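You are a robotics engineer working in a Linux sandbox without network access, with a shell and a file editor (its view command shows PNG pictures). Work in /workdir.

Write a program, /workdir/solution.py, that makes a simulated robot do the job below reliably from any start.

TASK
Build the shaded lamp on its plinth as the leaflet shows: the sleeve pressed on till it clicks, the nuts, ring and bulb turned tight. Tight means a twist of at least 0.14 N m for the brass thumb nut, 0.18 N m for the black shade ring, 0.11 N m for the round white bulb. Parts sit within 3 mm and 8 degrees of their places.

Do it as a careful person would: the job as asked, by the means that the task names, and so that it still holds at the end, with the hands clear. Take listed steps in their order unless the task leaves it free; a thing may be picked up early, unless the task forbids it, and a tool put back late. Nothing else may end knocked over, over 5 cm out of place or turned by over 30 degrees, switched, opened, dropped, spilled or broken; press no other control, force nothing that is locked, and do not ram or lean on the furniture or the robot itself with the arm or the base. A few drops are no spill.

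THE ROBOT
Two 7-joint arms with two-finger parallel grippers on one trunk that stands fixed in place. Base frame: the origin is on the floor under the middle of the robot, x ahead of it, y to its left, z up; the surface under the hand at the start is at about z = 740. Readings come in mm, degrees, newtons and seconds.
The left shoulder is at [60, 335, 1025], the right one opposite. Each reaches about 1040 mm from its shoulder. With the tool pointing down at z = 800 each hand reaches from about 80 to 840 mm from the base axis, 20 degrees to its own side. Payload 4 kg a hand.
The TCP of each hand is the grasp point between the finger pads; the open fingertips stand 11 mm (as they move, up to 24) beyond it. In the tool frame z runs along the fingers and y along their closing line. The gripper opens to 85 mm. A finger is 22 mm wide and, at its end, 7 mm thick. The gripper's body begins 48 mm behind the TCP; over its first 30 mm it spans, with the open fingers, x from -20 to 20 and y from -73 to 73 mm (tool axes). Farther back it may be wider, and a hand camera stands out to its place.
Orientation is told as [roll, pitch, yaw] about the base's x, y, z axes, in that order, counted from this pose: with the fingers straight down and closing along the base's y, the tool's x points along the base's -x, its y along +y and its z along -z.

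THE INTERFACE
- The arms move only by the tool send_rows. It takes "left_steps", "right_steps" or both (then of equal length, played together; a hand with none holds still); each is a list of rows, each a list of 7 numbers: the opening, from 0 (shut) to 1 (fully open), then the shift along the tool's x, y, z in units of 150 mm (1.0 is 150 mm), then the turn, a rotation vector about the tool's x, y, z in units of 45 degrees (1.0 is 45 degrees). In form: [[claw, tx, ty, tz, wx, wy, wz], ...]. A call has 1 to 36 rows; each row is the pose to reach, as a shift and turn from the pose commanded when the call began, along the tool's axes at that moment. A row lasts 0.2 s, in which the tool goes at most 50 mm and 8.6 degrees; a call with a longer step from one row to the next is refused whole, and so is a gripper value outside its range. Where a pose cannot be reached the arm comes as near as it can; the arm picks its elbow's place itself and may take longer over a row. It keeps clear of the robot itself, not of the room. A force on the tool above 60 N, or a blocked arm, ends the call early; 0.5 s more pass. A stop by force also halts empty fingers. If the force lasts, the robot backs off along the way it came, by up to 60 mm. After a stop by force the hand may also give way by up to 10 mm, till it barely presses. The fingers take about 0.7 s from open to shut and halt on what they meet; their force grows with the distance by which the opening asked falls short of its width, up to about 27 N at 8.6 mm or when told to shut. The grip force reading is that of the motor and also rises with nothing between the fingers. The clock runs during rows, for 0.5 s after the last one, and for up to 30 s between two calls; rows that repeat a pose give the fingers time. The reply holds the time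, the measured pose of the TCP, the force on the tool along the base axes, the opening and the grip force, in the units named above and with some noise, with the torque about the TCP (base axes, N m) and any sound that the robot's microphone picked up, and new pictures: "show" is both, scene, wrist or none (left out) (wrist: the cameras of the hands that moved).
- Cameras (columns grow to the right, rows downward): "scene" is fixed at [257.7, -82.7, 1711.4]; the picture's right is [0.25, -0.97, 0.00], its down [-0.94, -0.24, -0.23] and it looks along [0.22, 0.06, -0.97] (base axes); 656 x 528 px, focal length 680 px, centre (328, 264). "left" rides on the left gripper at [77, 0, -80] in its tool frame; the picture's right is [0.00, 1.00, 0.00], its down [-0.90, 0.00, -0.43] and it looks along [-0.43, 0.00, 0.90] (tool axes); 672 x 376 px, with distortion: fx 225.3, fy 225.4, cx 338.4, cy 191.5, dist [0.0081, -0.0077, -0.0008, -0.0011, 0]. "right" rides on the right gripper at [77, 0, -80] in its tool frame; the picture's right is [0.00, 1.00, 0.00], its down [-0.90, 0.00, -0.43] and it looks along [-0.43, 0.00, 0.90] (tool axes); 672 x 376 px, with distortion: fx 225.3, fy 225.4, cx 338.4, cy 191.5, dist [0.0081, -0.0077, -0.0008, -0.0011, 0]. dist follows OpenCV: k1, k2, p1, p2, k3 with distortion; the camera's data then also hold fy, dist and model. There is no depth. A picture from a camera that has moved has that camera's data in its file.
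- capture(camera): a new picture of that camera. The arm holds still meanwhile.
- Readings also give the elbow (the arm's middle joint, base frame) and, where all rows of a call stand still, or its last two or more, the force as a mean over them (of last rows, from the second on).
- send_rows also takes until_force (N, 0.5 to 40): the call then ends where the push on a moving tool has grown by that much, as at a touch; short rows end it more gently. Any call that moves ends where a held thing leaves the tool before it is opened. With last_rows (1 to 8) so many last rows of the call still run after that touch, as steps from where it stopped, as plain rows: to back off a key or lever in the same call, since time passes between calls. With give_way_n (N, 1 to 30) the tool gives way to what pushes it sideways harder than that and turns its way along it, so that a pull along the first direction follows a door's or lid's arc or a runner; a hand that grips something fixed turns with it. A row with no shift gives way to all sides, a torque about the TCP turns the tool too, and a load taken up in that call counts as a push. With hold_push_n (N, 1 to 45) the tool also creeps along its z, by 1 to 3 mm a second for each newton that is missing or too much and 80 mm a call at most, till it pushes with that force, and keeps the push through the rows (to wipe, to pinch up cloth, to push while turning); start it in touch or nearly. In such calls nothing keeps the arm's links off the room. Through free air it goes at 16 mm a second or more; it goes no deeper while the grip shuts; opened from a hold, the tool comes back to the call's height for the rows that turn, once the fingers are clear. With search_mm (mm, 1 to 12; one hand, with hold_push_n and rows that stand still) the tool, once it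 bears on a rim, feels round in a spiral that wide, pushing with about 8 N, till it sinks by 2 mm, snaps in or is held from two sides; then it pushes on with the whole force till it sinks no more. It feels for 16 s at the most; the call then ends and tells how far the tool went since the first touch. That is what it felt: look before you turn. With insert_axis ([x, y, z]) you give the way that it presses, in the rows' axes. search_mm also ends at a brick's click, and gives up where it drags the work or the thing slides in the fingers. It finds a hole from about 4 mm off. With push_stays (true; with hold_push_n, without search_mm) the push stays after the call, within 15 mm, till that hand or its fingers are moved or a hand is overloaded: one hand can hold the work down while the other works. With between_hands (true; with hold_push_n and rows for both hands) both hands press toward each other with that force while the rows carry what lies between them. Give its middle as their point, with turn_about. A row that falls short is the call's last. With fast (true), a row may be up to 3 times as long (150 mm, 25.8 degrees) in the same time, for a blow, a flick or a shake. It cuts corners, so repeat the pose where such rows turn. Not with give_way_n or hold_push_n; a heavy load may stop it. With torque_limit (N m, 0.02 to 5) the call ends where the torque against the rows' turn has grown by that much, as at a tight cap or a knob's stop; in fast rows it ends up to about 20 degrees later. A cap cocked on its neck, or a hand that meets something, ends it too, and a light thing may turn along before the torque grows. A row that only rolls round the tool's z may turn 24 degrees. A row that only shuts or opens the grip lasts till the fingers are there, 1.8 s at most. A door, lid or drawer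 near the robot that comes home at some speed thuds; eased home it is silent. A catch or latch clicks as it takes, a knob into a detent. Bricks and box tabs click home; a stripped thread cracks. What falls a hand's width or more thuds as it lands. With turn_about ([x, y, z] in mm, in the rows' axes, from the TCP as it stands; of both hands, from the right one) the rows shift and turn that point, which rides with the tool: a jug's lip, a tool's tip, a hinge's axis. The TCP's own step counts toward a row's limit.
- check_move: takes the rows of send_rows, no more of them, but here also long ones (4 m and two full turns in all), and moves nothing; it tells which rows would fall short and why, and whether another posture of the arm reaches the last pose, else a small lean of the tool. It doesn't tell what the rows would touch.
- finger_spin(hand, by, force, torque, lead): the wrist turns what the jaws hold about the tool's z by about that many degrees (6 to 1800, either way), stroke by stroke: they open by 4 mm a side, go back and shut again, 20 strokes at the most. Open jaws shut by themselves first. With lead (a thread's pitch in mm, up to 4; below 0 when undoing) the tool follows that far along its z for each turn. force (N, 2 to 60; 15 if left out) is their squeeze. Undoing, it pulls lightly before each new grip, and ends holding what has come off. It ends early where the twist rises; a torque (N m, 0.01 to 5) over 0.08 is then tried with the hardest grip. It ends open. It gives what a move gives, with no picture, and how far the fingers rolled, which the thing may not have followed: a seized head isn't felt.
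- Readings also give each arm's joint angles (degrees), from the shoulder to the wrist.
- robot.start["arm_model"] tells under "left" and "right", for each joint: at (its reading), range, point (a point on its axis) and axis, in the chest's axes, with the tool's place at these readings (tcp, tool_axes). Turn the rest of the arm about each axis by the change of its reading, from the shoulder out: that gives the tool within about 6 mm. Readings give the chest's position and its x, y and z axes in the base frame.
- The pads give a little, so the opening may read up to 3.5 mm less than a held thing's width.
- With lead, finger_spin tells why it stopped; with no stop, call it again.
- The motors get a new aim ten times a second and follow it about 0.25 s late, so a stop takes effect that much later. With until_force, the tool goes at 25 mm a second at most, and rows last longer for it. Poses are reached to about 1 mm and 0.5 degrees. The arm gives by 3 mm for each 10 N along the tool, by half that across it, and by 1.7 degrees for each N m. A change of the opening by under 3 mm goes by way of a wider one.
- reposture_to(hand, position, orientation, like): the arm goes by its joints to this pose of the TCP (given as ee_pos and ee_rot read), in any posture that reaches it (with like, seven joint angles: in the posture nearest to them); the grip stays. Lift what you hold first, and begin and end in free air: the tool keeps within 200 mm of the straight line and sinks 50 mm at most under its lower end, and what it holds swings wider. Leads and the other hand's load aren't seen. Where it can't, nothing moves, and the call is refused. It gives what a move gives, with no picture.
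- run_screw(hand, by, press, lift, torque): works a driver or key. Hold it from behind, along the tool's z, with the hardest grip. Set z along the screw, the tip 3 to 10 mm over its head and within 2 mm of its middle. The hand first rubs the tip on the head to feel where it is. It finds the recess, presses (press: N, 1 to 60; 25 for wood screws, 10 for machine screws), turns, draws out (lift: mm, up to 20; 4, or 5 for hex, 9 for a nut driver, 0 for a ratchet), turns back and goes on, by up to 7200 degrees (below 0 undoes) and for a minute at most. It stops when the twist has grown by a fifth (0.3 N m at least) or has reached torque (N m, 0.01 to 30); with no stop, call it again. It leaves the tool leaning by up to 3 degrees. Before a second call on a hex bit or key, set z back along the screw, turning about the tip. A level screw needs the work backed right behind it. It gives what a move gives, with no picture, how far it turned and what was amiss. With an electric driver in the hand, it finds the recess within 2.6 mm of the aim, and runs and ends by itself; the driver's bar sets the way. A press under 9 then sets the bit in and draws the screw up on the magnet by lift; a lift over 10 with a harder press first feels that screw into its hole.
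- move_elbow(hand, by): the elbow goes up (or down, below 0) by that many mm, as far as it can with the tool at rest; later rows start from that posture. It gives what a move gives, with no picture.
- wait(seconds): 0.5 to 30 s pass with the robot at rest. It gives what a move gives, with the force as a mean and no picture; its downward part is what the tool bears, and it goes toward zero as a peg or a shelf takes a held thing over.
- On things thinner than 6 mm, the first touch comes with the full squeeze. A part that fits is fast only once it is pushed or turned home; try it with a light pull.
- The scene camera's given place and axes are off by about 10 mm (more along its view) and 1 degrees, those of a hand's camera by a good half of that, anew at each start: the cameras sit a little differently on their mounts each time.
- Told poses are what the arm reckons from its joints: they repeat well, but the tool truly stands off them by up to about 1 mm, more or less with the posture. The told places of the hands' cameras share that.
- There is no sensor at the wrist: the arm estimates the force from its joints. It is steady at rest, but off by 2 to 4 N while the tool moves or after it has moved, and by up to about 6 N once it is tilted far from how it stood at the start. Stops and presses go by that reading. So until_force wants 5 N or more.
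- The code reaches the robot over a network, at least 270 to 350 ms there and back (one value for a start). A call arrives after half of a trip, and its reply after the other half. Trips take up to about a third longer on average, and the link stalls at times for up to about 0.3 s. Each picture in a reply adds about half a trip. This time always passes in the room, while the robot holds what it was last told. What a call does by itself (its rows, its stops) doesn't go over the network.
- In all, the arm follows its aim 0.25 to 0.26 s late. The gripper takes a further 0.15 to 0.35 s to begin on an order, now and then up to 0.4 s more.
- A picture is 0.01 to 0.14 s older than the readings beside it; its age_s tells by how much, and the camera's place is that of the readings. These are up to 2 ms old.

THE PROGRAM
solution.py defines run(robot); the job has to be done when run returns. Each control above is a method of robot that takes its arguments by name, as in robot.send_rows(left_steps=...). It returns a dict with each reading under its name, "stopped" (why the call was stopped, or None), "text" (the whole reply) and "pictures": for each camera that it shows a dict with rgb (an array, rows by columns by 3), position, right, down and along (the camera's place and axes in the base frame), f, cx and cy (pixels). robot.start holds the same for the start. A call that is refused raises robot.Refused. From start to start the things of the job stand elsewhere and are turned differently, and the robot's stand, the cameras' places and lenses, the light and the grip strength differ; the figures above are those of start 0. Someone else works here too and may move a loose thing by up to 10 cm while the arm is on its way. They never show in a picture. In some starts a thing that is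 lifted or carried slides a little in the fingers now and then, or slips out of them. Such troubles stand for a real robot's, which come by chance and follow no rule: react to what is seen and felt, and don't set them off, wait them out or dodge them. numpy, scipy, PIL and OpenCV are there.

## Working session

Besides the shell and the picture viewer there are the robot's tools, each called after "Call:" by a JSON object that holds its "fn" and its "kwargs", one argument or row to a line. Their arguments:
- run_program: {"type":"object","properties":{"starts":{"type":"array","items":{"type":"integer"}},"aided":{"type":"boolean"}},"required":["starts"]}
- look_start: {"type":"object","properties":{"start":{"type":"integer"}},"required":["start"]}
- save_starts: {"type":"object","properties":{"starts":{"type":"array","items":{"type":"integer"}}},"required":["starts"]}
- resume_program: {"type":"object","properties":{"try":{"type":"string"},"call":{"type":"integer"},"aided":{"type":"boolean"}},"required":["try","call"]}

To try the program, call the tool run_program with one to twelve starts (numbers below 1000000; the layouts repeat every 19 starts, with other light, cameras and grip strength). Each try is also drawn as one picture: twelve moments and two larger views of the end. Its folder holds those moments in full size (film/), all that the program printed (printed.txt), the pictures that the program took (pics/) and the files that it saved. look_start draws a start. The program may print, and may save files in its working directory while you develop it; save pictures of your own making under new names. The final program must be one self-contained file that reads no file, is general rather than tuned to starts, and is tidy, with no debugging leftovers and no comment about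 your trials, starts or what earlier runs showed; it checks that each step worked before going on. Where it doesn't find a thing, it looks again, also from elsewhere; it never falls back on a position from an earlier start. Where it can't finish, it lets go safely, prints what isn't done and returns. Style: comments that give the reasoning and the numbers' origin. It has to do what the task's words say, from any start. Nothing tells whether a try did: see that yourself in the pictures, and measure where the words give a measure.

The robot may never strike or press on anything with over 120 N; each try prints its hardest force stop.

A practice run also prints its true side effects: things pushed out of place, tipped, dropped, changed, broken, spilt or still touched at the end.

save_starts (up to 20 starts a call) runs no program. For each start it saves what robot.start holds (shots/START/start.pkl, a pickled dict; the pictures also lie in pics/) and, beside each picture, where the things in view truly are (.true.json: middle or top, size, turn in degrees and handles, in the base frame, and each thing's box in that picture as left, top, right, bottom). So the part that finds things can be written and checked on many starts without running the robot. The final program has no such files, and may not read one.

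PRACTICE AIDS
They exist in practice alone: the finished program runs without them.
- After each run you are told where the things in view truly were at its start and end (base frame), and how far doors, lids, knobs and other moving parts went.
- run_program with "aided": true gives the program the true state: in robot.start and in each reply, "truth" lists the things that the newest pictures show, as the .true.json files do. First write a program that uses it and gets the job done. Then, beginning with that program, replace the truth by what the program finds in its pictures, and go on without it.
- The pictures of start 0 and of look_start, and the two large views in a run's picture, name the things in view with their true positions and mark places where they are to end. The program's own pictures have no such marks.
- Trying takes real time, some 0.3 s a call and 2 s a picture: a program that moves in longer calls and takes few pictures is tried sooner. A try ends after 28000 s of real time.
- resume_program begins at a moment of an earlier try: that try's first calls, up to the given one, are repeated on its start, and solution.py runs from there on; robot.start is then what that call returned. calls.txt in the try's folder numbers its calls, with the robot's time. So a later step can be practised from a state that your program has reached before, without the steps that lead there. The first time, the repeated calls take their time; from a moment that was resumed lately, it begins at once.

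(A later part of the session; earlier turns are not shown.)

```bash
cd /workdir; cat dev/src/b_shapes.py dev/src/d_find.py
```

```text
# The kit, in mm, as measured in the hand cameras' pictures. A corner's third entry says how
# much its edge counts: faint and crowded edges less, small sharp holes more.
TABLE = 740         # as the task states it
TRIES = 8           # of each step
STUD = 45           # from the plinth's middle, along its length
PLINTH_BACK = 50    # its middle from the board's, towards the leaflet
BULB_BLOCK = (-67, -215, 0)     # a wooden block with a hole, in the board's frame
PLINTH = Shape(Piece([(0, 0), (8, 0), (8, 19, 1), (5, 22, 0.5), (0, 22)], core=(62, 42)),
               *[Piece([(0, 22), (2.4, 22), (2.4, 35, 1), (0, 35)], at=(x, 0)) for x in (-STUD, STUD)])
BOARD = Shape(Piece([(0, 0), (8, 0), (8, 12, 1), (3.4, 12, 1), (0, 12)], core=(117, 260)))
HOLDER = Shape(Piece([(0, 0), (11.8, 0.5, 0.7), (12, 5.8, 1), (0, 6)], core=(46, 10)),
               Piece([(15, 6, 0.7), (19.1, 5.8, 0.5), (19.5, 14, 0.5), (14.9, 14, 1)]),
               *[Piece([(2.9, 0), (4, 0), (4, 6), (2.9, 6, 3)], at=(x, 0)) for x in (-STUD, STUD)])
NUT = Shape(Piece([(2.5, 0, 2), (6.1, 0, 1), (6.1, 3.6, 0.5), (10.8, 3.6, 1), (10.9, 11.7, 1), (2.5, 12, 2)]))
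INSERT = Shape(Piece([(0, 0), (13.9, 0, 1), (14, 15.8, 1), (11.7, 16.6, 0.7), (8.4, 16.6, 1), (3.9, 16.6),
                      (3.9, 17.4, 1), (0, 18)]))
SLEEVE = Shape(Piece([(14.5, 0.4, 0.5), (19.5, 0, 1), (19.5, 13.5), (24.9, 13.5, 1), (25, 16.8, 1), (19.5, 17),
                      (19.5, 39.7, 1), (14.6, 39.8, 1)]))
SHADE = Shape(Piece([(20.8, 0), (36.5, 0), (60, 19.8), (58.8, 20.9, 1), (36, 1.2), (20.8, 1.1, 2)]))
RING = Shape(Piece([(20.4, 0.5, 1), (27.6, 0.2, 1), (27.6, 12.7, 1), (20.4, 12.8, 1)]))
BULB = Shape(Piece([(0, 0), (5, 0), (12.9, 5.5, 1), (13.1, 24.5, 1), (14, 30), (17, 40), (20.4, 46.5), (22.5, 56),
                    (19.5, 67.2), (11.2, 75.5), (0, 78.5)], ball=(22.5, 56, 44)))


@dataclass
class Thread:
    pitch: float
    turns: float            # from its start to its seat
    tight: float            # N m, as the task asks
    light: float            # N, the grip that runs it down
    firm: float             # N, a grip that slips at about twice the twist asked (friction 0.6)

    @property
    def length(self):
        return self.pitch * self.turns


@dataclass(eq=False)
class Part:
    name: str
    shape: Shape
    colour: str
    seat: tuple             # its origin when it is home, in the plinth's frame
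    entry: float            # how far above that it first meets what it goes on
    grip: tuple             # height of the grasp on its axis, width there, how far the tips pass it
    thread: Thread = None
    pose: Pose = None       # None while it is not known
    placed: bool = False    # it has been put on the lamp
    left: float = 0         # of its thread, reckoned from the turns made since
    tight: bool = False
    home: bool = False      # it was seen to be on its seat
    misses: tuple = ()      # the tool's poses and openings at which it could not be grasped


def kit():
    """The parts in the leaflet's order."""
    return [Part('holder', HOLDER, 'white', (0, 0, 22), 13, (4, 44, 2.5)),
            *[Part('thumb nut', NUT, 'brass', (x, 0, 28), 7, (8, 21.8, 3.5), Thread(0.8, 6, 0.14, 10, 19)) for x in (-STUD, STUD)],
            Part('insert', INSERT, 'beige', (0, 0, 28), 8, (14, 28, 4)),
            Part('sleeve', SLEEVE, 'black', (0, 0, 36), 10, (31, 39, 8)),
            Part('shade', SHADE, 'white', (0, 0, 53.5), 22.5, (16.2, 3, 6.6)),
            Part('shade ring', RING, 'black', (0, 0, 54.6), 21.4, (9, 55.4, 3), Thread(2.6, 3, 0.18, 4.5, 10)),
            Part('bulb', BULB, 'white', (0, 0, 46.6), 29.4, (56, 44.4, 12), Thread(3.6, 2.5, 0.11, 2.3, 9.5))]


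# ---------------------------------------------------------------- the bench

def sheet_of_points(xs, ys, z):
    x, y = np.meshgrid(xs, ys, indexing='ij')
    return np.dstack([x, y, np.zeros(x.shape) + z])


def colour_map(views, name, points):
    """The share of the pictures that show that colour at each point; 0 where none sees it."""
    total, weights = 0, 1e-3
    for view in views:
        uv, depth = view.project(points)
        weight = view.sees(uv, depth) * (250 / np.maximum(depth, 200)) ** 2
        total, weights = total + weight * lookup(view.colour(name), uv) / 255, weights + weight
    return np.float32(total / weights)


def mat_colour(views):
    """The mat is the one large green thing: about a tenth of a picture from above the bench."""
    pixels = np.vstack([cv2.resize(v.rgb, None, fx=0.25, fy=0.25, interpolation=cv2.INTER_AREA).reshape(-1, 3)
                        for v in views]).astype(np.float32)
    green = np.log(pixels + 30) @ [-0.5, 1, -0.5]
    return np.median(pixels[green > np.percentile(green, 93)], 0)


def find_board(views, table):
    """The board's pose to a few mm: a green oblong with the brown plinth behind its middle.
    Its x points to the back. Returns None if there is no such thing."""
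    cell = 4
    points = sheet_of_points(np.arange(-100, 1200, cell), np.arange(-750, 750, cell), table + BOARD.height)
    mat, wood = colour_map(views, 'mat', points), colour_map(views, 'wood', points)
    patch, best = sheet_of_points(*[np.arange(-80, 81) * cell] * 2, 0), (0.6, None)
    for yaw in np.arange(-75, 76, 1.5):
        u, v, _ = np.moveaxis(patch @ turn(UP, yaw), 2, 0)
        beyond = np.maximum(abs(u) - 121, abs(v) - 264)
        plinth = (abs(u - PLINTH_BACK) < 50) & (abs(v) < 70)
        inner, border, margin = (beyond < 0) & ~plinth, (beyond > -20) & (beyond < 0), (beyond > 0) & (beyond < 20)
        green = 0.5 * inner / inner.sum() + 0.5 * border / border.sum() - margin / margin.sum()
        score = cv2.filter2D(mat, -1, np.float32(green)) + cv2.filter2D(wood, -1, np.float32(0.5 * plinth / plinth.sum()))
        top = np.unravel_index(score.argmax(), score.shape)
        if score[top] > best[0]:
            best = score[top], Pose([*points[top][:2], table], turn(UP, yaw))
    return best[1]


class Bench:
    """The board with what is fixed on and round it, as maps of heights in the board's frame."""

    CELL, CORNER, CELLS = 1.5, np.array([-330.0, -600.0]), (540, 800)

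    def __init__(self, board, spots):
        """spots are points seen in the room; those on the leaflet tell where its foot stands."""
        self.board = board
        u, v = np.indices(self.CELLS) * self.CELL + self.CORNER[:, None, None]
        self.ground = np.float32(BOARD.height * ((abs(u) < 125) & (abs(v) < 268)))
        self.ground[(abs(u - PLINTH_BACK) < 62) & (abs(v) < 34)] = 23       # the plinth's four blocks
        self.ground[(abs(u - PLINTH_BACK) < 24) & (abs(v) < 83)] = 23
        block = (abs(u - BULB_BLOCK[0]) < 24) & (abs(v - BULB_BLOCK[1]) < 24)
        self.ground[block & (np.hypot(u - BULB_BLOCK[0], v - BULB_BLOCK[1]) > 17)] = 35

        lean = math.tan(math.radians(36))       # of the leaflets, which are 265 mm high
        x, y, z = board.inverse()(spots).T
        on = (x > 130) & (x - lean * z > 110) & (x - lean * z < 260) & (abs(y) < 200) & (z > 20) & (z < 260)
        foot = np.array([140.0, 0.0])           # if it is not made out: close behind the board
        if on.sum() > 30:
            foot = least_squares(lambda f: (x - lean * z - f[0] - f[1] * y)[on], [np.median((x - lean * z)[on]), 0],
                                 loss='cauchy', f_scale=3).x
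        self.foot = foot
        self.elsewhere = (u > foot[0] + foot[1] * v + 8) | (v < -305)       # drawings, and another kit
        neighbour = v < -287
        self.barred = np.float32(np.maximum.reduce([
            self.ground, np.clip((u + 4 - np.where(neighbour, 112, foot[0] + foot[1] * v)) / lean, 0, 270),
            35 * block, 13 * (neighbour & (u > -127)), 48 * ((v < -305) & (u > -127))]))    # the next board and its things

    def cell(self, points):
        local = (points - self.board.p) @ self.board.R
        index = np.rint((local[..., :2] - self.CORNER) / self.CELL).astype(int)
        return index[..., 0].clip(0, self.CELLS[0] - 1), index[..., 1].clip(0, self.CELLS[1] - 1)

    def relief(self, things, margin, wary=True):
        """A function that tells how far points are above the bench with these things on it.
        All is taken as wider (or narrower) by the margin, and, if wary, as high as it may be."""
        tops = np.zeros(self.CELLS, np.float32)
        for thing in things:
            points = thing.pose(thing.shape.skin)
            np.maximum.at(tops, self.cell(points), points[:, 2] - self.board.p[2])
        heights = cv2.morphologyEx(tops, cv2.MORPH_CLOSE, np.ones((5, 5), np.uint8))
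        disc = cv2.getStructuringElement(cv2.MORPH_ELLIPSE, [2 * round(abs(margin) / self.CELL) + 1] * 2)
        heights = (cv2.dilate if margin > 0 else cv2.erode)(np.maximum(heights, self.barred if wary else self.ground), disc)
        return lambda points: points[..., 2] - self.board.p[2] - heights[self.cell(points)]

    def support(self, things):
        """A function that tells how far sets of points would fall till they rest. A map of heights
        has no overhangs, so up to 30 % of them may pass a thing by, as under the sleeve's flange."""
        firm, loose = (self.relief(some, -1.5, False) for some in ([t for t in things if t.shape in (PLINTH, HOLDER)], things))
        return lambda points: np.minimum(firm(points).min(-1), np.percentile(loose(points), 30, axis=-1))


# ---------------------------------------------------------------- finding a part

def likeness(part, middles, axes, views):
    """For many poses at once (the shape's middles and axes): how well its outline lies on
    edges, and by how much its colour stands out. Returns a score of both, and how much of that
    colour shows on it and beside it."""
    shape, sums = part.shape, np.zeros((4, len(middles)))
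    for view in views:
        uv, depth = view.project(middles)
        near = np.flatnonzero(view.sees(uv, depth) & (depth < 400))
        if not len(near):
            continue
        R, sight = axes[near], unit(view.pose.p - middles[near])
        z = R[:, :, 2]
        if shape.round:
            y = unit(np.cross(z, sight))
            R = np.stack([np.cross(y, z), y, z], 2)
        rows, dots = shape.sketch(np.degrees(np.arccos((z * sight).sum(1))))
        back, origins = np.float32(R.swapaxes(1, 2)), np.float32(middles[near] - z * shape.middle[2])[:, None]
        uv, seen, normal = view.across(rows[..., :3] @ back + origins, rows[..., 3:6] @ back)
        shown = lookup(view.colour(part.colour), view.project(dots @ back + origins)[0]) / 255
        weight = seen.mean(1) ** 2 * (250 / np.maximum(depth[near], 200)) ** 2
        edge = (view.rough_edges(uv, normal) * seen).sum(1) / (seen.sum(1) + 1)
        sums[:, near] += weight * np.array([np.ones(len(near)), edge, shown[:, :24].mean(1), shown[:, 24:].mean(1)])
    edge, inside, beside = sums[1:] / (sums[0] + 0.3)
    return edge + 0.5 * inside - 0.6 * beside, inside, beside


def candidates(part, views, bench, others, places, was):
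    """The likeliest poses of a part that lies somewhere among the places (a sheet of points).
    Poses are sown where its colour shows, let down onto the bench, and bred: the best of each
    patch and of each way up go on, with ever smaller random changes."""
    shape, rng, fall = part.shape, np.random.default_rng(0), bench.support(others)
    places = places - fall(places[..., None, :])[..., None] * UP
    chance = np.maximum(*[colour_map(views, part.colour, places + height * UP)
                          for height in (0.72 * shape.height, min(shape.radius, shape.height / 2))])
    chance = cv2.blur(chance, [int(shape.radius / 2) | 1] * 2)
    lookalikes = [(o.pose(o.shape.middle), min(o.shape.radius, 22) + 6) for o in others if o.colour == part.colour and not o.home]
    lookalikes.append((bench.board(BULB_BLOCK), 0 if shape is BULB else 30))

    def taken(points):
        return bench.elsewhere[bench.cell(points)] | np.any(
            [np.linalg.norm((points - at)[..., :2], axis=-1) < radius for at, radius in lookalikes], 0)

    count = 2400 if part.colour == 'white' else 1200    # the table is white too
    where = places.reshape(-1, 3)[evenly((chance ** 2 * ~taken(places)).ravel() + 1e-9, count)]
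    where[:, 2] = 0     # x, y and the height of the gap under it
    tilts = rng.choice([0, 0, 0, 0, 20, 45, 70, 90, 105, 180] if shape.round and shape is not SHADE else [0, 0, 0, 12, 25, 35], count)
    axes = Rotation.from_euler('zyz', np.c_[rng.uniform(0, 360, count), tilts, rng.uniform(0, 360, count)], degrees=True)
    if was:
        where[::8] = was(shape.middle) * [1, 1, 0] + rng.normal(size=(count // 8, 3)) * [3, 3, 0]
        axes[::16] = Rotation.from_matrix([was.R] * (count // 16))
    rims = np.float32(shape.rims[evenly(np.ones(len(shape.rims)), 80)] - shape.middle)
    kept = np.zeros((0, 16))    # score, where, middle, axes
    for size, keep in zip(np.geomspace(1, 0.12, 12), (90, 70, 50, 40, 30, 24, 18, 14, 12, 10, 8, 8)):
        R = axes.as_matrix()
        middles = where * [1, 1, 0]
        middles[:, 2] = where[:, 2] - fall(middles[:, None] + rims @ R.swapaxes(1, 2))
        score = likeness(part, middles, R, views)[0] - 0.004 * where[:, 2] - taken(middles)
        kept = np.vstack([kept, np.c_[score, where, middles, R.reshape(-1, 9)]])
        kept = kept[np.argsort(-kept[:, 0])]
        ways = kept[:, 9::3] if shape.round else kept[:, 7::3]
        chosen, left = [], np.ones(len(kept), bool)
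        while left.any() and len(chosen) < keep:
            chosen.append(left.argmax())
            apart = np.linalg.norm(kept[:, 4:7] - kept[chosen[-1], 4:7], axis=1)
            left &= (apart > 0.6 * shape.radius) | (ways @ ways[chosen[-1]] < 0.8)
        kept = kept[chosen]
        children = kept[np.arange(max(6 * len(kept), 250)) % len(kept)]
        noise = rng.normal(size=(len(children), 6)) * size * rng.choice([0.3, 1], (len(children), 1))
        where = children[:, 1:4] + noise[:, :3] * [*[2 + 0.15 * shape.radius] * 2, 2]
        where[:, 2] = np.maximum(where[:, 2], 0)
        axes = (Rotation.from_rotvec(noise[:, 3:] * ([25, 25, 25] if shape.radius < 30 else [8, 8, 20]), degrees=True)
                * Rotation.from_matrix(children[:, 7:].reshape(-1, 3, 3)))
    return [Pose(row[4:7] - row[9::3] * shape.middle[2], row[7:].reshape(3, 3)) for row in kept]


def locate(part, views, bench, others, places, was=None):
    """The part's pose if it shows among the places or where it was, else None."""
    shape, fall, found = part.shape, bench.support(others), []
    covers = [o for o in others if o.shape is not PLINTH]

    def gap(pose):
        """How far it is from resting on what is under it, tried a little to each side for the
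        board's edge. However the bulb lies, its cap rests on something too."""
        return max(min(abs(fall(pose(rims) + [x, y, 0])) for x in (-2, 0, 2) for y in (-2, 0, 2))
                   for rims in [shape.rims] + [shape.rims[shape.rims[:, 2] < 25]] * (shape is BULB))

    def turned(pose, R):
        return Pose(pose(shape.middle) - R @ shape.middle, R)

    poses = candidates(part, views, bench, others, places, was)
    for pose in poses[:3]:
        # Most things stand square, the small ones look alike from both ends, and a bulb that has
        # fallen over lies at 80 degrees.
        lying = [turn(UP, a) @ unit(pose.axis * [1, 1, 0]) + 0.18 * UP for a in (0, 25, -25) if shape is BULB and pose.tilt > 20]
        for axis in (UP, -UP, -pose.axis) if shape in (NUT, INSERT) else (UP, *lying):
            other = turned(pose, swing(pose.axis, axis) @ pose.R)
            poses.append(other.shifted(-fall(other(shape.rims)) * UP))
    for pose in poses:
        middle = pose(shape.middle)
        if any(np.linalg.norm(middle - o.pose(o.shape.middle)) < 0.75 * min(o.shape.radius, 20) + 4 for o in others):
            continue    # that is the other thing
        near = sorted((v for v in views if v.sees(*v.project(middle))), key=lambda v: np.linalg.norm(v.pose.p - middle))[:6]
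        pose, share, amount = fit(shape, pose, near, (3, 3, 1), reach=3, covers=covers)
        score, inside, beside = np.ravel(likeness(part, pose(shape.middle)[None], pose.R[None], views))
        merit = share + 0.25 * score + 0.15 * inside - 0.45 * beside - 0.03 * min(gap(pose), 10 if shape is BULB else 5)
        if len(near) > 1 and inside > 0.3 and merit > 0.54:
            found.append((merit + 0.1 * math.log(amount / len(near)) - 0.0002 * pose.tilt, pose, near))
    if not found:
        return None
    _, pose, near = max(found, key=lambda f: f[0])
    pose = fit(shape, pose, near, (3, 3, 2), reach=3, covers=covers)[0]
    axis = -pose.axis if shape is RING and pose.tilt > 90 else pose.axis
    if shape is BULB and gap(turned(pose, np.eye(3))) < 6:
        axis = UP       # the ball may hide the cap, but nothing else would carry it so high
    way = np.sign(axis[2])
    flat = np.ptp(bench.relief(others, 1.5, False)(pose(shape.rims) * [1, 1, 0])) < 1
    if angle(axis, way * UP) < (25 if flat else 5):     # it can only be standing square
        # Either way up, a nut or the insert looks much alike. The true way explains more lines,
        # and is not seen 2 or 3 mm off the ground.
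        ways = [best_fit(shape, turned(pose, bench.board.R * [w, 1, w] if shape.round else swing(axis, w * UP) @ pose.R),
                         np.outer((0, 2.5, -2.5) if shape in (NUT, INSERT) else [0], UP),
                         near, (2, 2, 2), (0.01, 0.01, 0.01 if shape.round else 2), 2.5, covers)
                for w in ((1, -1) if shape in (NUT, INSERT) else [way])]
        return max(ways, key=lambda f: f[1] + 0.2 * math.log(f[2] + 1) - 0.04 * gap(f[0]))[0]
    if shape.round:     # choose its y level, so that a hand can close along it
        level = unit(np.cross(UP, axis) + 0.03 * bench.board.R[:, 1])
        return turned(pose, Rotation.from_matrix(np.c_[np.cross(level, axis), level, axis]).as_matrix())
    return pose
```

```bash
cd /workdir; cat dev/src/e_arm.py; cat dev/hooks.py; cat dev/mk.sh dev/lg.sh dev/x_few.py dev/x_drop.py
```

```text
# ---------------------------------------------------------------- the arms

class Trouble(Exception):
    """A step went amiss; another try may mend it."""


class Link:
    """The robot's controls, with its latest readings."""

    def __init__(self, robot):
        self.robot, self.reading = robot, dict(robot.start)
        self.clicked = False    # the sleeve's catch was heard to take, and not to let go since

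    def __call__(self, control, **arguments):
        try:
            reply = getattr(self.robot, control)(**arguments)
        except self.robot.Refused as refusal:
            raise Trouble(f'{control} was refused: {refusal}')
        self.reading.update(reply)
        for line in reply['text'].splitlines():
            if line.startswith('heard'):
                for sound in re.findall('snap|pop', line):
                    self.clicked = sound == 'snap'
        return reply


class Arm:
    UPPER, FORE, HAND = 421, 314, 310   # shoulder to elbow to wrist to TCP, from the arm's model

    def __init__(self, link, side):
        self.link, self.side, self.out = link, side, 1 if side == 'left' else -1
        self.shoulder = np.array([60, 335 * self.out, 1025])
        self.rest = Pose([380, 440 * self.out, 1060], tool_axes(yaw=70 * self.out))    # above the leaflets
        self.aim, self.opening = self.pose, 85      # what it was last told
        self.strength = 27                          # of its full grip, till that has been read
        self.mount, self.mat = np.zeros(6), None    # of its camera
        self.held, self.in_hand = None, None        # a part, and its pose in the tool frame

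    @property
    def pose(self):
        return Pose(self.link.reading[self.side + '_ee_pos'], tool_axes(*self.link.reading[self.side + '_ee_rot']))

    @property
    def width(self):
        return self.link.reading[self.side + '_grip_width']

    @property
    def grip_force(self):
        return self.link.reading[self.side + '_finger_force']

    def twist(self):
        """The torque against a forward roll of the upright tool, as a mean at rest."""
        return self.link('wait', seconds=0.5)[self.side + '_torque'][2]

    @property
    def wound(self):
        """The last joint's reading, signed so that it rises as the tool rolls forward."""
        return self.out * self.link.reading[self.side + '_joint angles'][6]

    @property
    def flipped(self):
        """The wrist has passed through straight, and now bends the other way, near its stops."""
        return self.link.reading[self.side + '_joint angles'][5] < 0

    def posture(self, pose=None):
        """The last joint's angle (+-175 at most; it falls as the tool rolls forward), the wrist's
        bend (117 at most) and the wrist's distance from the shoulder (245 to 735 mm). For a pose
        yet to be reached, the elbow is reckoned up and 25 degrees outward, as the arm carries it."""
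        elbow = self.link.reading[self.side + '_elbow'] - self.shoulder if pose is None else None
        pose = pose or self.pose
        wrist = pose(-self.HAND * UP) - self.shoulder
        reach = np.linalg.norm(wrist)
        if elbow is None:
            line = wrist / reach
            up = unit(UP - line * line[2])
            along = (self.UPPER ** 2 - self.FORE ** 2 + reach ** 2) / (2 * reach)
            across = math.sqrt(max(self.UPPER ** 2 - along ** 2, 0))
            elbow = along * line + across * (0.91 * up + 0.42 * self.out * np.cross(up, line))
        forearm = (wrist - elbow) @ pose.R
        return math.degrees(math.atan2(forearm[1], forearm[0])), angle(forearm, UP), reach

    def strain(self, pose):
        """0 for a pose that is easy to take, more near the joints' ends, infinite beyond them."""
        roll, bend, reach = self.posture(pose)
        over = np.array([abs(roll) - 115, bend - 97, 40 - bend, (reach - 680) / 1.5, (305 - reach) / 1.5])
        return np.maximum(over, 0).sum() if over.max() < 33 else math.inf

    def route(self, start, end, step=40):
        """Poses along the straight line, a row apart. The tool rolls the way round that keeps
        its last joint off the stops."""
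        lean = Rotation.from_matrix(swing(start.axis, end.axis)).as_rotvec(degrees=True)
        rest = (turn(lean, 1) @ start.R).T @ end.R
        roll = math.degrees(math.atan2(rest[1, 0], rest[0, 0]))
        here = start.gap(self.pose)
        by_joint = self.posture(None if here[1] < 3 and here[0] < 150 else start)[0] - self.posture(end)[0]
        if abs(by_joint - roll) > 200 and abs(roll) > 20:
            roll = by_joint + wrap(roll - by_joint)
        count = math.ceil(max(np.linalg.norm(end.p - start.p) / step, math.hypot(roll, *lean) / 8, 1))
        return [Pose(start.p + (end.p - start.p) * k, turn(lean, k) @ start.R).spun(roll * k)
                for k in np.arange(1, count + 1) / count]

    def row(self, step):
        return [self.opening / 85, *map(float, step.p / 150),
                *map(float, Rotation.from_matrix(step.R).as_rotvec(degrees=True) / 45)]

    def reaches(self, poses):
        into = self.aim.inverse()
        rows = [self.row(into @ pose) for pose in poses[::-1][::math.ceil(len(poses) / 36)][::-1]]
        try:
            return 'fall short' not in self.link('check_move', **{self.side + '_steps': rows})['text']
        except Trouble:
            return False

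    def send(self, rows, harmless='asked', **options):
        """Plays the rows, and returns whether one of the harmless stops ended them."""
        reply = self.link('send_rows', **{self.side + '_steps': rows}, **options)
        stopped, last = reply['stopped'] or '', Pose(np.multiply(rows[-1][1:4], 150), turn(rows[-1][4:], 45))
        # Rows count from the pose last told. The joints stick and slip by half a mm about that,
        # and give under a load, so it is reckoned on from the rows, as the robot does.
        if "row's line" in stopped and 'until_force' in options:
            self.aim = self.aim @ Pose(unit(last.p) * (unit(last.p) @ self.aim.inverse()(self.pose.p)))
        else:
            self.aim = self.pose if stopped or 'out of reach' in reply['text'] else self.aim @ last
        if stopped and not re.search(harmless, stopped):
            raise Trouble(stopped)
        return bool(stopped)

    def trim(self):
        """After a move through the air: draws the reckoning a little towards the reading."""
        off = self.aim.inverse() @ self.pose
        self.aim = self.aim @ Pose(0.3 * off.p, turn(Rotation.from_matrix(off.R).as_rotvec(degrees=True), 0.3))

    def follow(self, poses, **options):
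        """Goes through the poses, in calls of at most 36 rows and under half a turn."""
        while poses:
            here = self.aim
            count = next((k for k, pose in enumerate(poses[:36]) if here.gap(pose)[1] > 165), min(len(poses), 36))
            if self.send([self.row(here.inverse() @ pose) for pose in poses[:count]], **options):
                return True
            far, turned = self.aim.gap(poses[count - 1])
            if far > 5 or turned > 4:
                raise Trouble(f'the {self.side} arm fell short')
            if not options and here.gap(self.aim)[0] > 20:
                self.trim()
            poses = poses[count:]
        return False

    def move(self, goal, step=25):
        far, turned = self.aim.gap(goal)
        if far > 0.3 or turned > 0.3:
            self.follow(self.route(self.aim, goal, step))

    def feel(self, goal, force=7, step=2):
        """Goes slowly towards the goal and returns whether it met something. A stop acts 0.25 s
        late, which at 2 mm a row adds about 8 N."""
        return self.follow(self.route(self.aim, goal, step), until_force=force)

    def grip(self, opening):
        opening = float(np.clip(opening, 0, 85))
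        if opening != self.opening:
            self.opening = opening
            self.send([self.row(Pose())], 'left the tool')
        if not opening:
            self.strength = max(self.grip_force, 15)

    def squeeze(self, width, force):
        """The fingers' force grows evenly, to their full strength at 8.6 mm; friction takes 1.3 N.
        They would strike a firm grip at speed, so they stop first at the least step short of it."""
        opening = width - 8.6 * (force + 1.3) / self.strength
        for _ in range(3):
            if force > 6:
                self.grip(opening + 3.1)
            self.grip(opening)
            if self.grip_force < force + 10 or force > 15:
                return
            self.grip(width + 7)    # now and then the gripper shuts with its full force instead
        raise Trouble('the gripper will not close lightly')

    def roll(self, degrees, pitch=0.0, rate=12, **options):
        """Turns the tool about its z, following a thread of that pitch, and returns how far it got.
        Above 14 degrees a row the last joint can't keep up, and the whole arm swings to help it."""
        start, count = self.aim, math.ceil(abs(degrees) / rate)
        self.send([[self.opening / 85, 0, 0, float(pitch * part / 360 / 150), 0, 0, float(part / 45)]
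                   for part in degrees * np.arange(1, count + 1) / count], 'asked|left the tool', **options)
        x, y, _ = start.R.T @ self.aim.R[:, 0]
        return degrees / 2 + wrap(math.degrees(math.atan2(y, x)) - degrees / 2)

    def rewind(self):
        """Rolls back for a full stroke. The last joint, of +-175 degrees, takes 0.9 of a roll."""
        if self.wound > -120:
            self.roll((-135 - self.wound) / 0.9)

    def unwind(self, x=400):
        """Takes a plain posture high over the bench, whatever way the joints were wound."""
        self.link('reposture_to', hand=self.side, position=[x, 260 * self.out, 1060],
                  orientation=[0, 8, 25 * self.out], like=[-10, 25, -30, 85, 10, 75, 125])
        self.aim = self.pose

    def view(self, picture=None):
        """A new picture, or a given one, with what the hand and its load hide marked."""
        picture = picture or self.link('capture', camera=self.side)['pictures'][self.side]
        # The camera's told place and the TCP's can disagree by half a mm. The TCP is what counts,
        # and the camera's stated place on the hand is, in its own axes, 35 up and 105.4 back.
        place = self.pose.p - 35 * np.array(picture['down']) - 105.4 * np.array(picture['along'])
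        view = View(dict(picture, position=place), self.mount)
        view.mat = self.mat
        for slab in hand_slabs(self.width)[:5]:
            view.block(self.pose(slab.reshape(-1, 3)))
        return view


# ======== development hooks
import builtins, time, os, traceback, pickle, resource
_log = open('log.txt', 'w'); _T0 = time.time(); _J = [None]
def L(*a): builtins.print('%4.0f/%4.0f' % (_J[0].link.reading['time'] if _J[0] else 0, time.time() - _T0), *a, file=_log, flush=True)
def print(*a): L('##', *a); (str(a[0]).startswith(('The lamp', 'Stopped', 'The hands')) and builtins.print(*[str(x)[:110] for x in a]))
def r1(x): return np.round(x, 1).tolist()
_KEY = {'plinth': 'lamp plinth', 'holder': 'porcelain', 'thumb nut': 'thumb nut', 'insert': 'contact insert', 'sleeve': 'sleeve', 'shade': 'enamel', 'shade ring': 'shade ring', 'bulb': 'white bulb'}
_TR = {}
def vs(part, pose):
    if pose is None: return 'NONE'
    c = pose(part.shape.height / 2 * UP); s = f'{r1(c)} tilt {pose.tilt:.0f}'
    T = [t for t in _TR.get('now', []) if _KEY[part.name] in t['name']]
    if T:
        t = min(T, key=lambda t: np.linalg.norm(c - t['centre'])); s += f" | err {r1(c - t['centre'])} true tilt {t['tilt']}"
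    return s
_call = Link.__call__; _N = [0]; _JF = [5]
def call(self, control, **kw):
    try: r = _call(self, control, **kw)
    except Trouble as t: L('  REFUSED', t); raise
    _N[0] += 1
    if r.get('truth'): _TR['now'] = r['truth']
    side = kw.get('hand') or kw.get('camera') or ('left' if 'left_steps' in kw else 'right' if 'right_steps' in kw else _J[0].arm.side)
    ex = [x[:170] for x in r['text'].split('\n') if not x.startswith(('left_', 'right_', 'time', 'chest', 'left joints', 'right joints', 'every row', 'stopped'))]
    if control == 'check_move':
        if ex: L('   check', ex)
    elif control == 'capture': L('   pic', side)
    else:
        g = self.reading; rows = kw.get(side + '_steps', [])
        L(f'   {_N[0]} {side[0].upper()} {control if control != "send_rows" else len(rows)}', 'f%d' % kw['until_force'] if 'until_force' in kw else '', g[side + '_ee_pos'], g[side + '_ee_rot'], 'F', g[side + '_ft_force'], 'Tz', g[side + '_torque'][2], 'w', g[side + '_grip_width'], g[side + '_finger_force'], 'j', np.round(g[side + '_joint angles']).astype(int).tolist()[_JF[0]:], (r['stopped'] or '').replace('the force on the tool changed by as much as was asked', 'TOUCH').replace('the commanded pose', 'cmd')[11:110], ex or '')
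    return r
Link.__call__ = call
_send = Arm.send
def send(self, rows, *a, **o):
    told = self.aim @ Pose(np.multiply(rows[-1][1:4], 150), turn(rows[-1][4:], 45))
    r = _send(self, rows, *a, **o); _E.append(self.pose.p - told.p)
    if not r and np.linalg.norm(_E[-1]) > 1.5: L('      off', r1(_E[-1]))
    return r
_E = []; Arm.send = send
_fit = fit; _F = [None]
def fit(shape, pose, views, *a, **k):
    r = _fit(shape, pose, views, *a, **k); _F[0] = r; _F.append(r); del _F[1:-6]; return r
_locate = locate
def locate(part, views, bench, others, places, was=None):
    t = time.time(); p = _locate(part, views, bench, others, places, was)
    L('  locate', part.name, places.shape[:2], vs(part, p), '%.1fs' % (time.time() - t)); return p
def hook(name, before=None, after=None):
    f = getattr(Job, name)
    def g(self, *a, **k):
        L(' >', name, *[x.name for x in a if isinstance(x, Part)])
        s = before(self, *a) if before else None
        try: r = f(self, *a, **k)
        except Trouble as t: L(' !', name, t); raise
        if after: L(' <', name, after(self, r, s, *a))
        return r
    setattr(Job, name, g)
hook('survey', after=lambda j, r, s: f'board {r1(j.bench.board.p)} foot {j.bench.foot.round(2)} mounts {[r1(a.mount) for a in j.arms]} plinth {r1(j.plinth.pose.p)}')
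hook('plan', after=lambda j, p, s, part: p and f'{p.arm.side} final {p.final} lean {angle(p.grasp.axis, -UP):.0f} grasp {r1(p.grasp.p)} open {p.opening:.0f} picktilt {angle((p.start @ p.grasp).axis, -UP):.0f} posture {r1(p.arm.posture(p.start @ p.grasp))} -> {r1(p.goal.p)} tilt {p.goal.tilt:.0f} posture {r1(p.arm.posture(p.goal @ p.hold))}')
hook('find_lamp', before=lambda j, part, *a: j.base_of(part).pose, after=lambda j, r, s, part, *a: f'{j.base_of(part).name} moved {r1(j.base_of(part).pose.p - s.p)} {s.gap(j.base_of(part).pose)[1]:.2f}deg share {_F[0][1]:.2f} n {_F[0][2]:.0f} ' + vs(j.base_of(part), j.base_of(part).pose))
hook('see_held', before=lambda j, v: j.arm.in_hand, after=lambda j, r, s, v: f'moved {r1(j.arm.in_hand(j.arm.held.shape.middle) - s(j.arm.held.shape.middle))} {angle(s.axis, j.arm.in_hand.axis):.1f}deg shares {[round(float(f[1]), 2) for f in _F[-4:]]} ' + vs(j.arm.held, j.arm.pose @ j.arm.in_hand))
hook('inspect', after=lambda j, r, s, part: f'left {r if r is None else round(float(r), 1)} shares {[round(float(f[1]), 2) for f in _F[-3:]]} ' + vs(part, part.pose))
hook('screw', after=lambda j, r, s, part, *a: f'tight {part.tight} left {part.left:.1f}')
hook('find_axis', after=lambda j, r, s, part: f'{np.round(r, 2)} was {r1(part.pose.p)} z {_F[0][0].p[2]:.1f} share {_F[0][1]:.2f} ' + vs(part, _F[0][0]))
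_tw = Arm.twist; _TW = []
def twist(self):
    _TW.append(_tw(self))
    if len(_TW) % 2 == 0: L('  PROOF', round(_TW[-2] - _TW[-1], 2), self.link.clicked)
    return _TW[-1]
Arm.twist = twist
for _n in ('pick_up', 'put_on', 'set_down', 'recover', 'look_round', 'click_home', 'straighten'): hook(_n)
def _state(j):
    P = lambda p: None if p is None else (p.p, p.R)
    return dict(board=P(j.bench.board), foot=j.bench.foot, things=[(P(t.pose), t.placed, t.home, t.left, t.tight) for t in [j.plinth] + j.parts], arm=j.arms.index(j.arm),
                arms=[(a.mount, a.mat, P(a.aim), a.opening, a.strength) for a in j.arms], clicked=j.link.clicked, n=_N[0])
def _load(j, f):
    s = pickle.load(open(f, 'rb')); P = lambda p: None if p is None else Pose(*p); b = P(s['board']); _N[0] = s['n']
    y = np.linspace(-100, 100, 40); j.bench = Bench(b, b(np.c_[s['foot'][0] + s['foot'][1] * y + 50 * math.tan(math.radians(36)), y, 0 * y + 50]))
    for t, (p, *r) in zip([j.plinth] + j.parts, s['things']): t.pose = P(p); t.placed, t.home, t.left, t.tight = r
    for a, (m, mat, aim, o, st) in zip(j.arms, s['arms']): a.mount, a.mat, a.aim, a.opening, a.strength = m, mat, P(aim), o, st
    j.arm, j.link.clicked = j.arms[s['arm']], s['clicked']
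_mount = Job.mount
def mount(self, part):
    pickle.dump(_state(self), open(f'state_{_N[0]}.pkl', 'wb')); L('=== mount', part.name, 'at call', _N[0]); _mount(self, part)
Job.mount = mount
_init = Job.__init__
def init(self, robot): _init(self, robot); _J[0] = self
Job.__init__ = init
_run = run
def run(robot):
    try: _run(robot)
    except Exception: L(traceback.format_exc()); builtins.print(traceback.format_exc()[-600:])
    L('aim error median', np.median(np.abs(_E), 0).round(2))
_find = Job.find
def find(self, part, views):
    if views and _TR.get('now') and (part.pose is None or part.pose.tilt > 3 or any(_KEY[part.name] in t['name'] and (t['tilt'] > 3 or np.linalg.norm(part.pose(part.shape.height / 2 * UP) - t['centre']) > 6 and part.shape is not NUT) for t in _TR['now']) or part.shape in (NUT, INSERT)):
        V = [dict(rgb=cv2.imencode('.png', v.rgb)[1], f=v.f, centre=v.centre, K=v.K, size=v.size, pose=(v.pose.p, v.pose.R), free=v.free, mat=v.mat) for v in views]
        pickle.dump(dict(state=_state(self), part=self.parts.index(part), views=V, truth=_TR['now']), open(f'find_{_N[0]}.pkl', 'wb'))
    return _find(self, part, views)
Job.find = find
#!/bin/bash
# mk.sh [extra files]: solution.py = sources + extras
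cd /workdir; cat dev/src/*.py "$@" > solution.py; python -c "import ast;ast.parse(open('solution.py').read())" && wc -l solution.py
#!/bin/bash
# lg.sh RUN_startS [from_time to_time]: short log (no moves) or full log between robot times
f=/workdir/runs/$1/log.txt
if [ -z "$2" ]; then grep -v -E '^ *[0-9]+/ *[0-9]+ +([0-9]+ [LR] |pic|> (plan|find_lamp|see_held|look_round|inspect|put_on|screw))' $f | sed -E 's/^ *([0-9]+)\/ *[0-9]+ +/\1 /; s/, /,/g; s/true tilt/tt/' | cut -c1-${W:-200}
else awk -F/ -v a=$2 -v b=$3 '$1+0>=a && $1+0<=b' $f | grep -v -E ' pic |> (plan|find_lamp|see_held)' | sed -E 's/^ *([0-9]+)\/ *[0-9]+ +/\1 /; s/, /,/g; s/true tilt/tt/; s/hand\): //' | cut -c1-${W:-260}; fi

TRIES = 4

# ---- stress test: forced drops, little screwing, dumps for offline work
_ST = int(re.findall(r'\d+', os.getcwd())[-1]) if re.findall(r'\d+', os.getcwd()) else 0
_RNG = np.random.default_rng(); _DROPS = {}; _ARMED = [False]; DROPS = 2
_put = Job.put_on
def put_on(self, part, spun):
    _ARMED[0] = _DROPS.get(id(part), 0) < (1 if part.shape in (HOLDER, SHADE, RING, NUT) else DROPS)
    if _ARMED[0]: _DROPS[id(part)] = _DROPS.get(id(part), 0) + 1
    return _put(self, part, spun)
Job.put_on = put_on
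_send2 = Arm.send
def send(self, rows, *a, **o):
    if _ARMED[0] and self.held:
        _ARMED[0] = False; k = int(_RNG.integers(min(len(rows) - 1, max(2, len(rows) // 3)), len(rows)))
        rows = [list(r) for r in rows[:k + 3]]
        for r in rows[k:]: r[0] = (self.width + 10) / 85
        L('DROP', self.held.name, k, len(rows)); _send2(self, rows, '.')
        if not self.held.shape is BULB: self.opening = self.width; self.grip(0)
        else: self.link.reading[self.side + '_grip_width'] = 0; self.opening = 0
        raise Trouble('the held thing left the tool (forced)')
    return _send2(self, rows, *a, **o)
Arm.send = send
_screw, _inspect = Job.screw, Job.inspect
def ladder(self, part):
    self.reach_round(part, 0); arm = self.arm; arm.move(Pose([*self.find_axis(part), arm.aim.p[2]], arm.aim.R))
    for limit in (0.14, 0.2, 0.26, 0.32, 0.4):
        arm.grip(29)
        if arm.wound > 60: arm.roll((-130 - arm.wound) / 0.9)
        arm.squeeze(20.4, 19); L('LADDER', limit, arm.grip_force, [round(arm.roll(45, 0, 4, torque_limit=limit)) for _ in range(2)])
    arm.grip(29); arm.roll(-arm.wound)
    for t in (0.2, 0.3):
        r = arm.link('finger_spin', hand=arm.side, by=90, force=15, torque=t, lead=0.01); L('LADDER spin', t, r['stopped']); arm.aim = arm.pose; arm.opening = arm.width
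    self.draw_off(part)
def screw(self, part, seen):
    if part is self.parts[1]:
        _screw(self, part, seen)
        if part.tight and _RNG.random() < 0.5: ladder(self, part)
    else: part.tight = True
def inspect(self, part):
    r = _inspect(self, part); return 0 if r is not None and part.tight and part is not self.parts[1] else r
Job.screw, Job.inspect = screw, inspect
```

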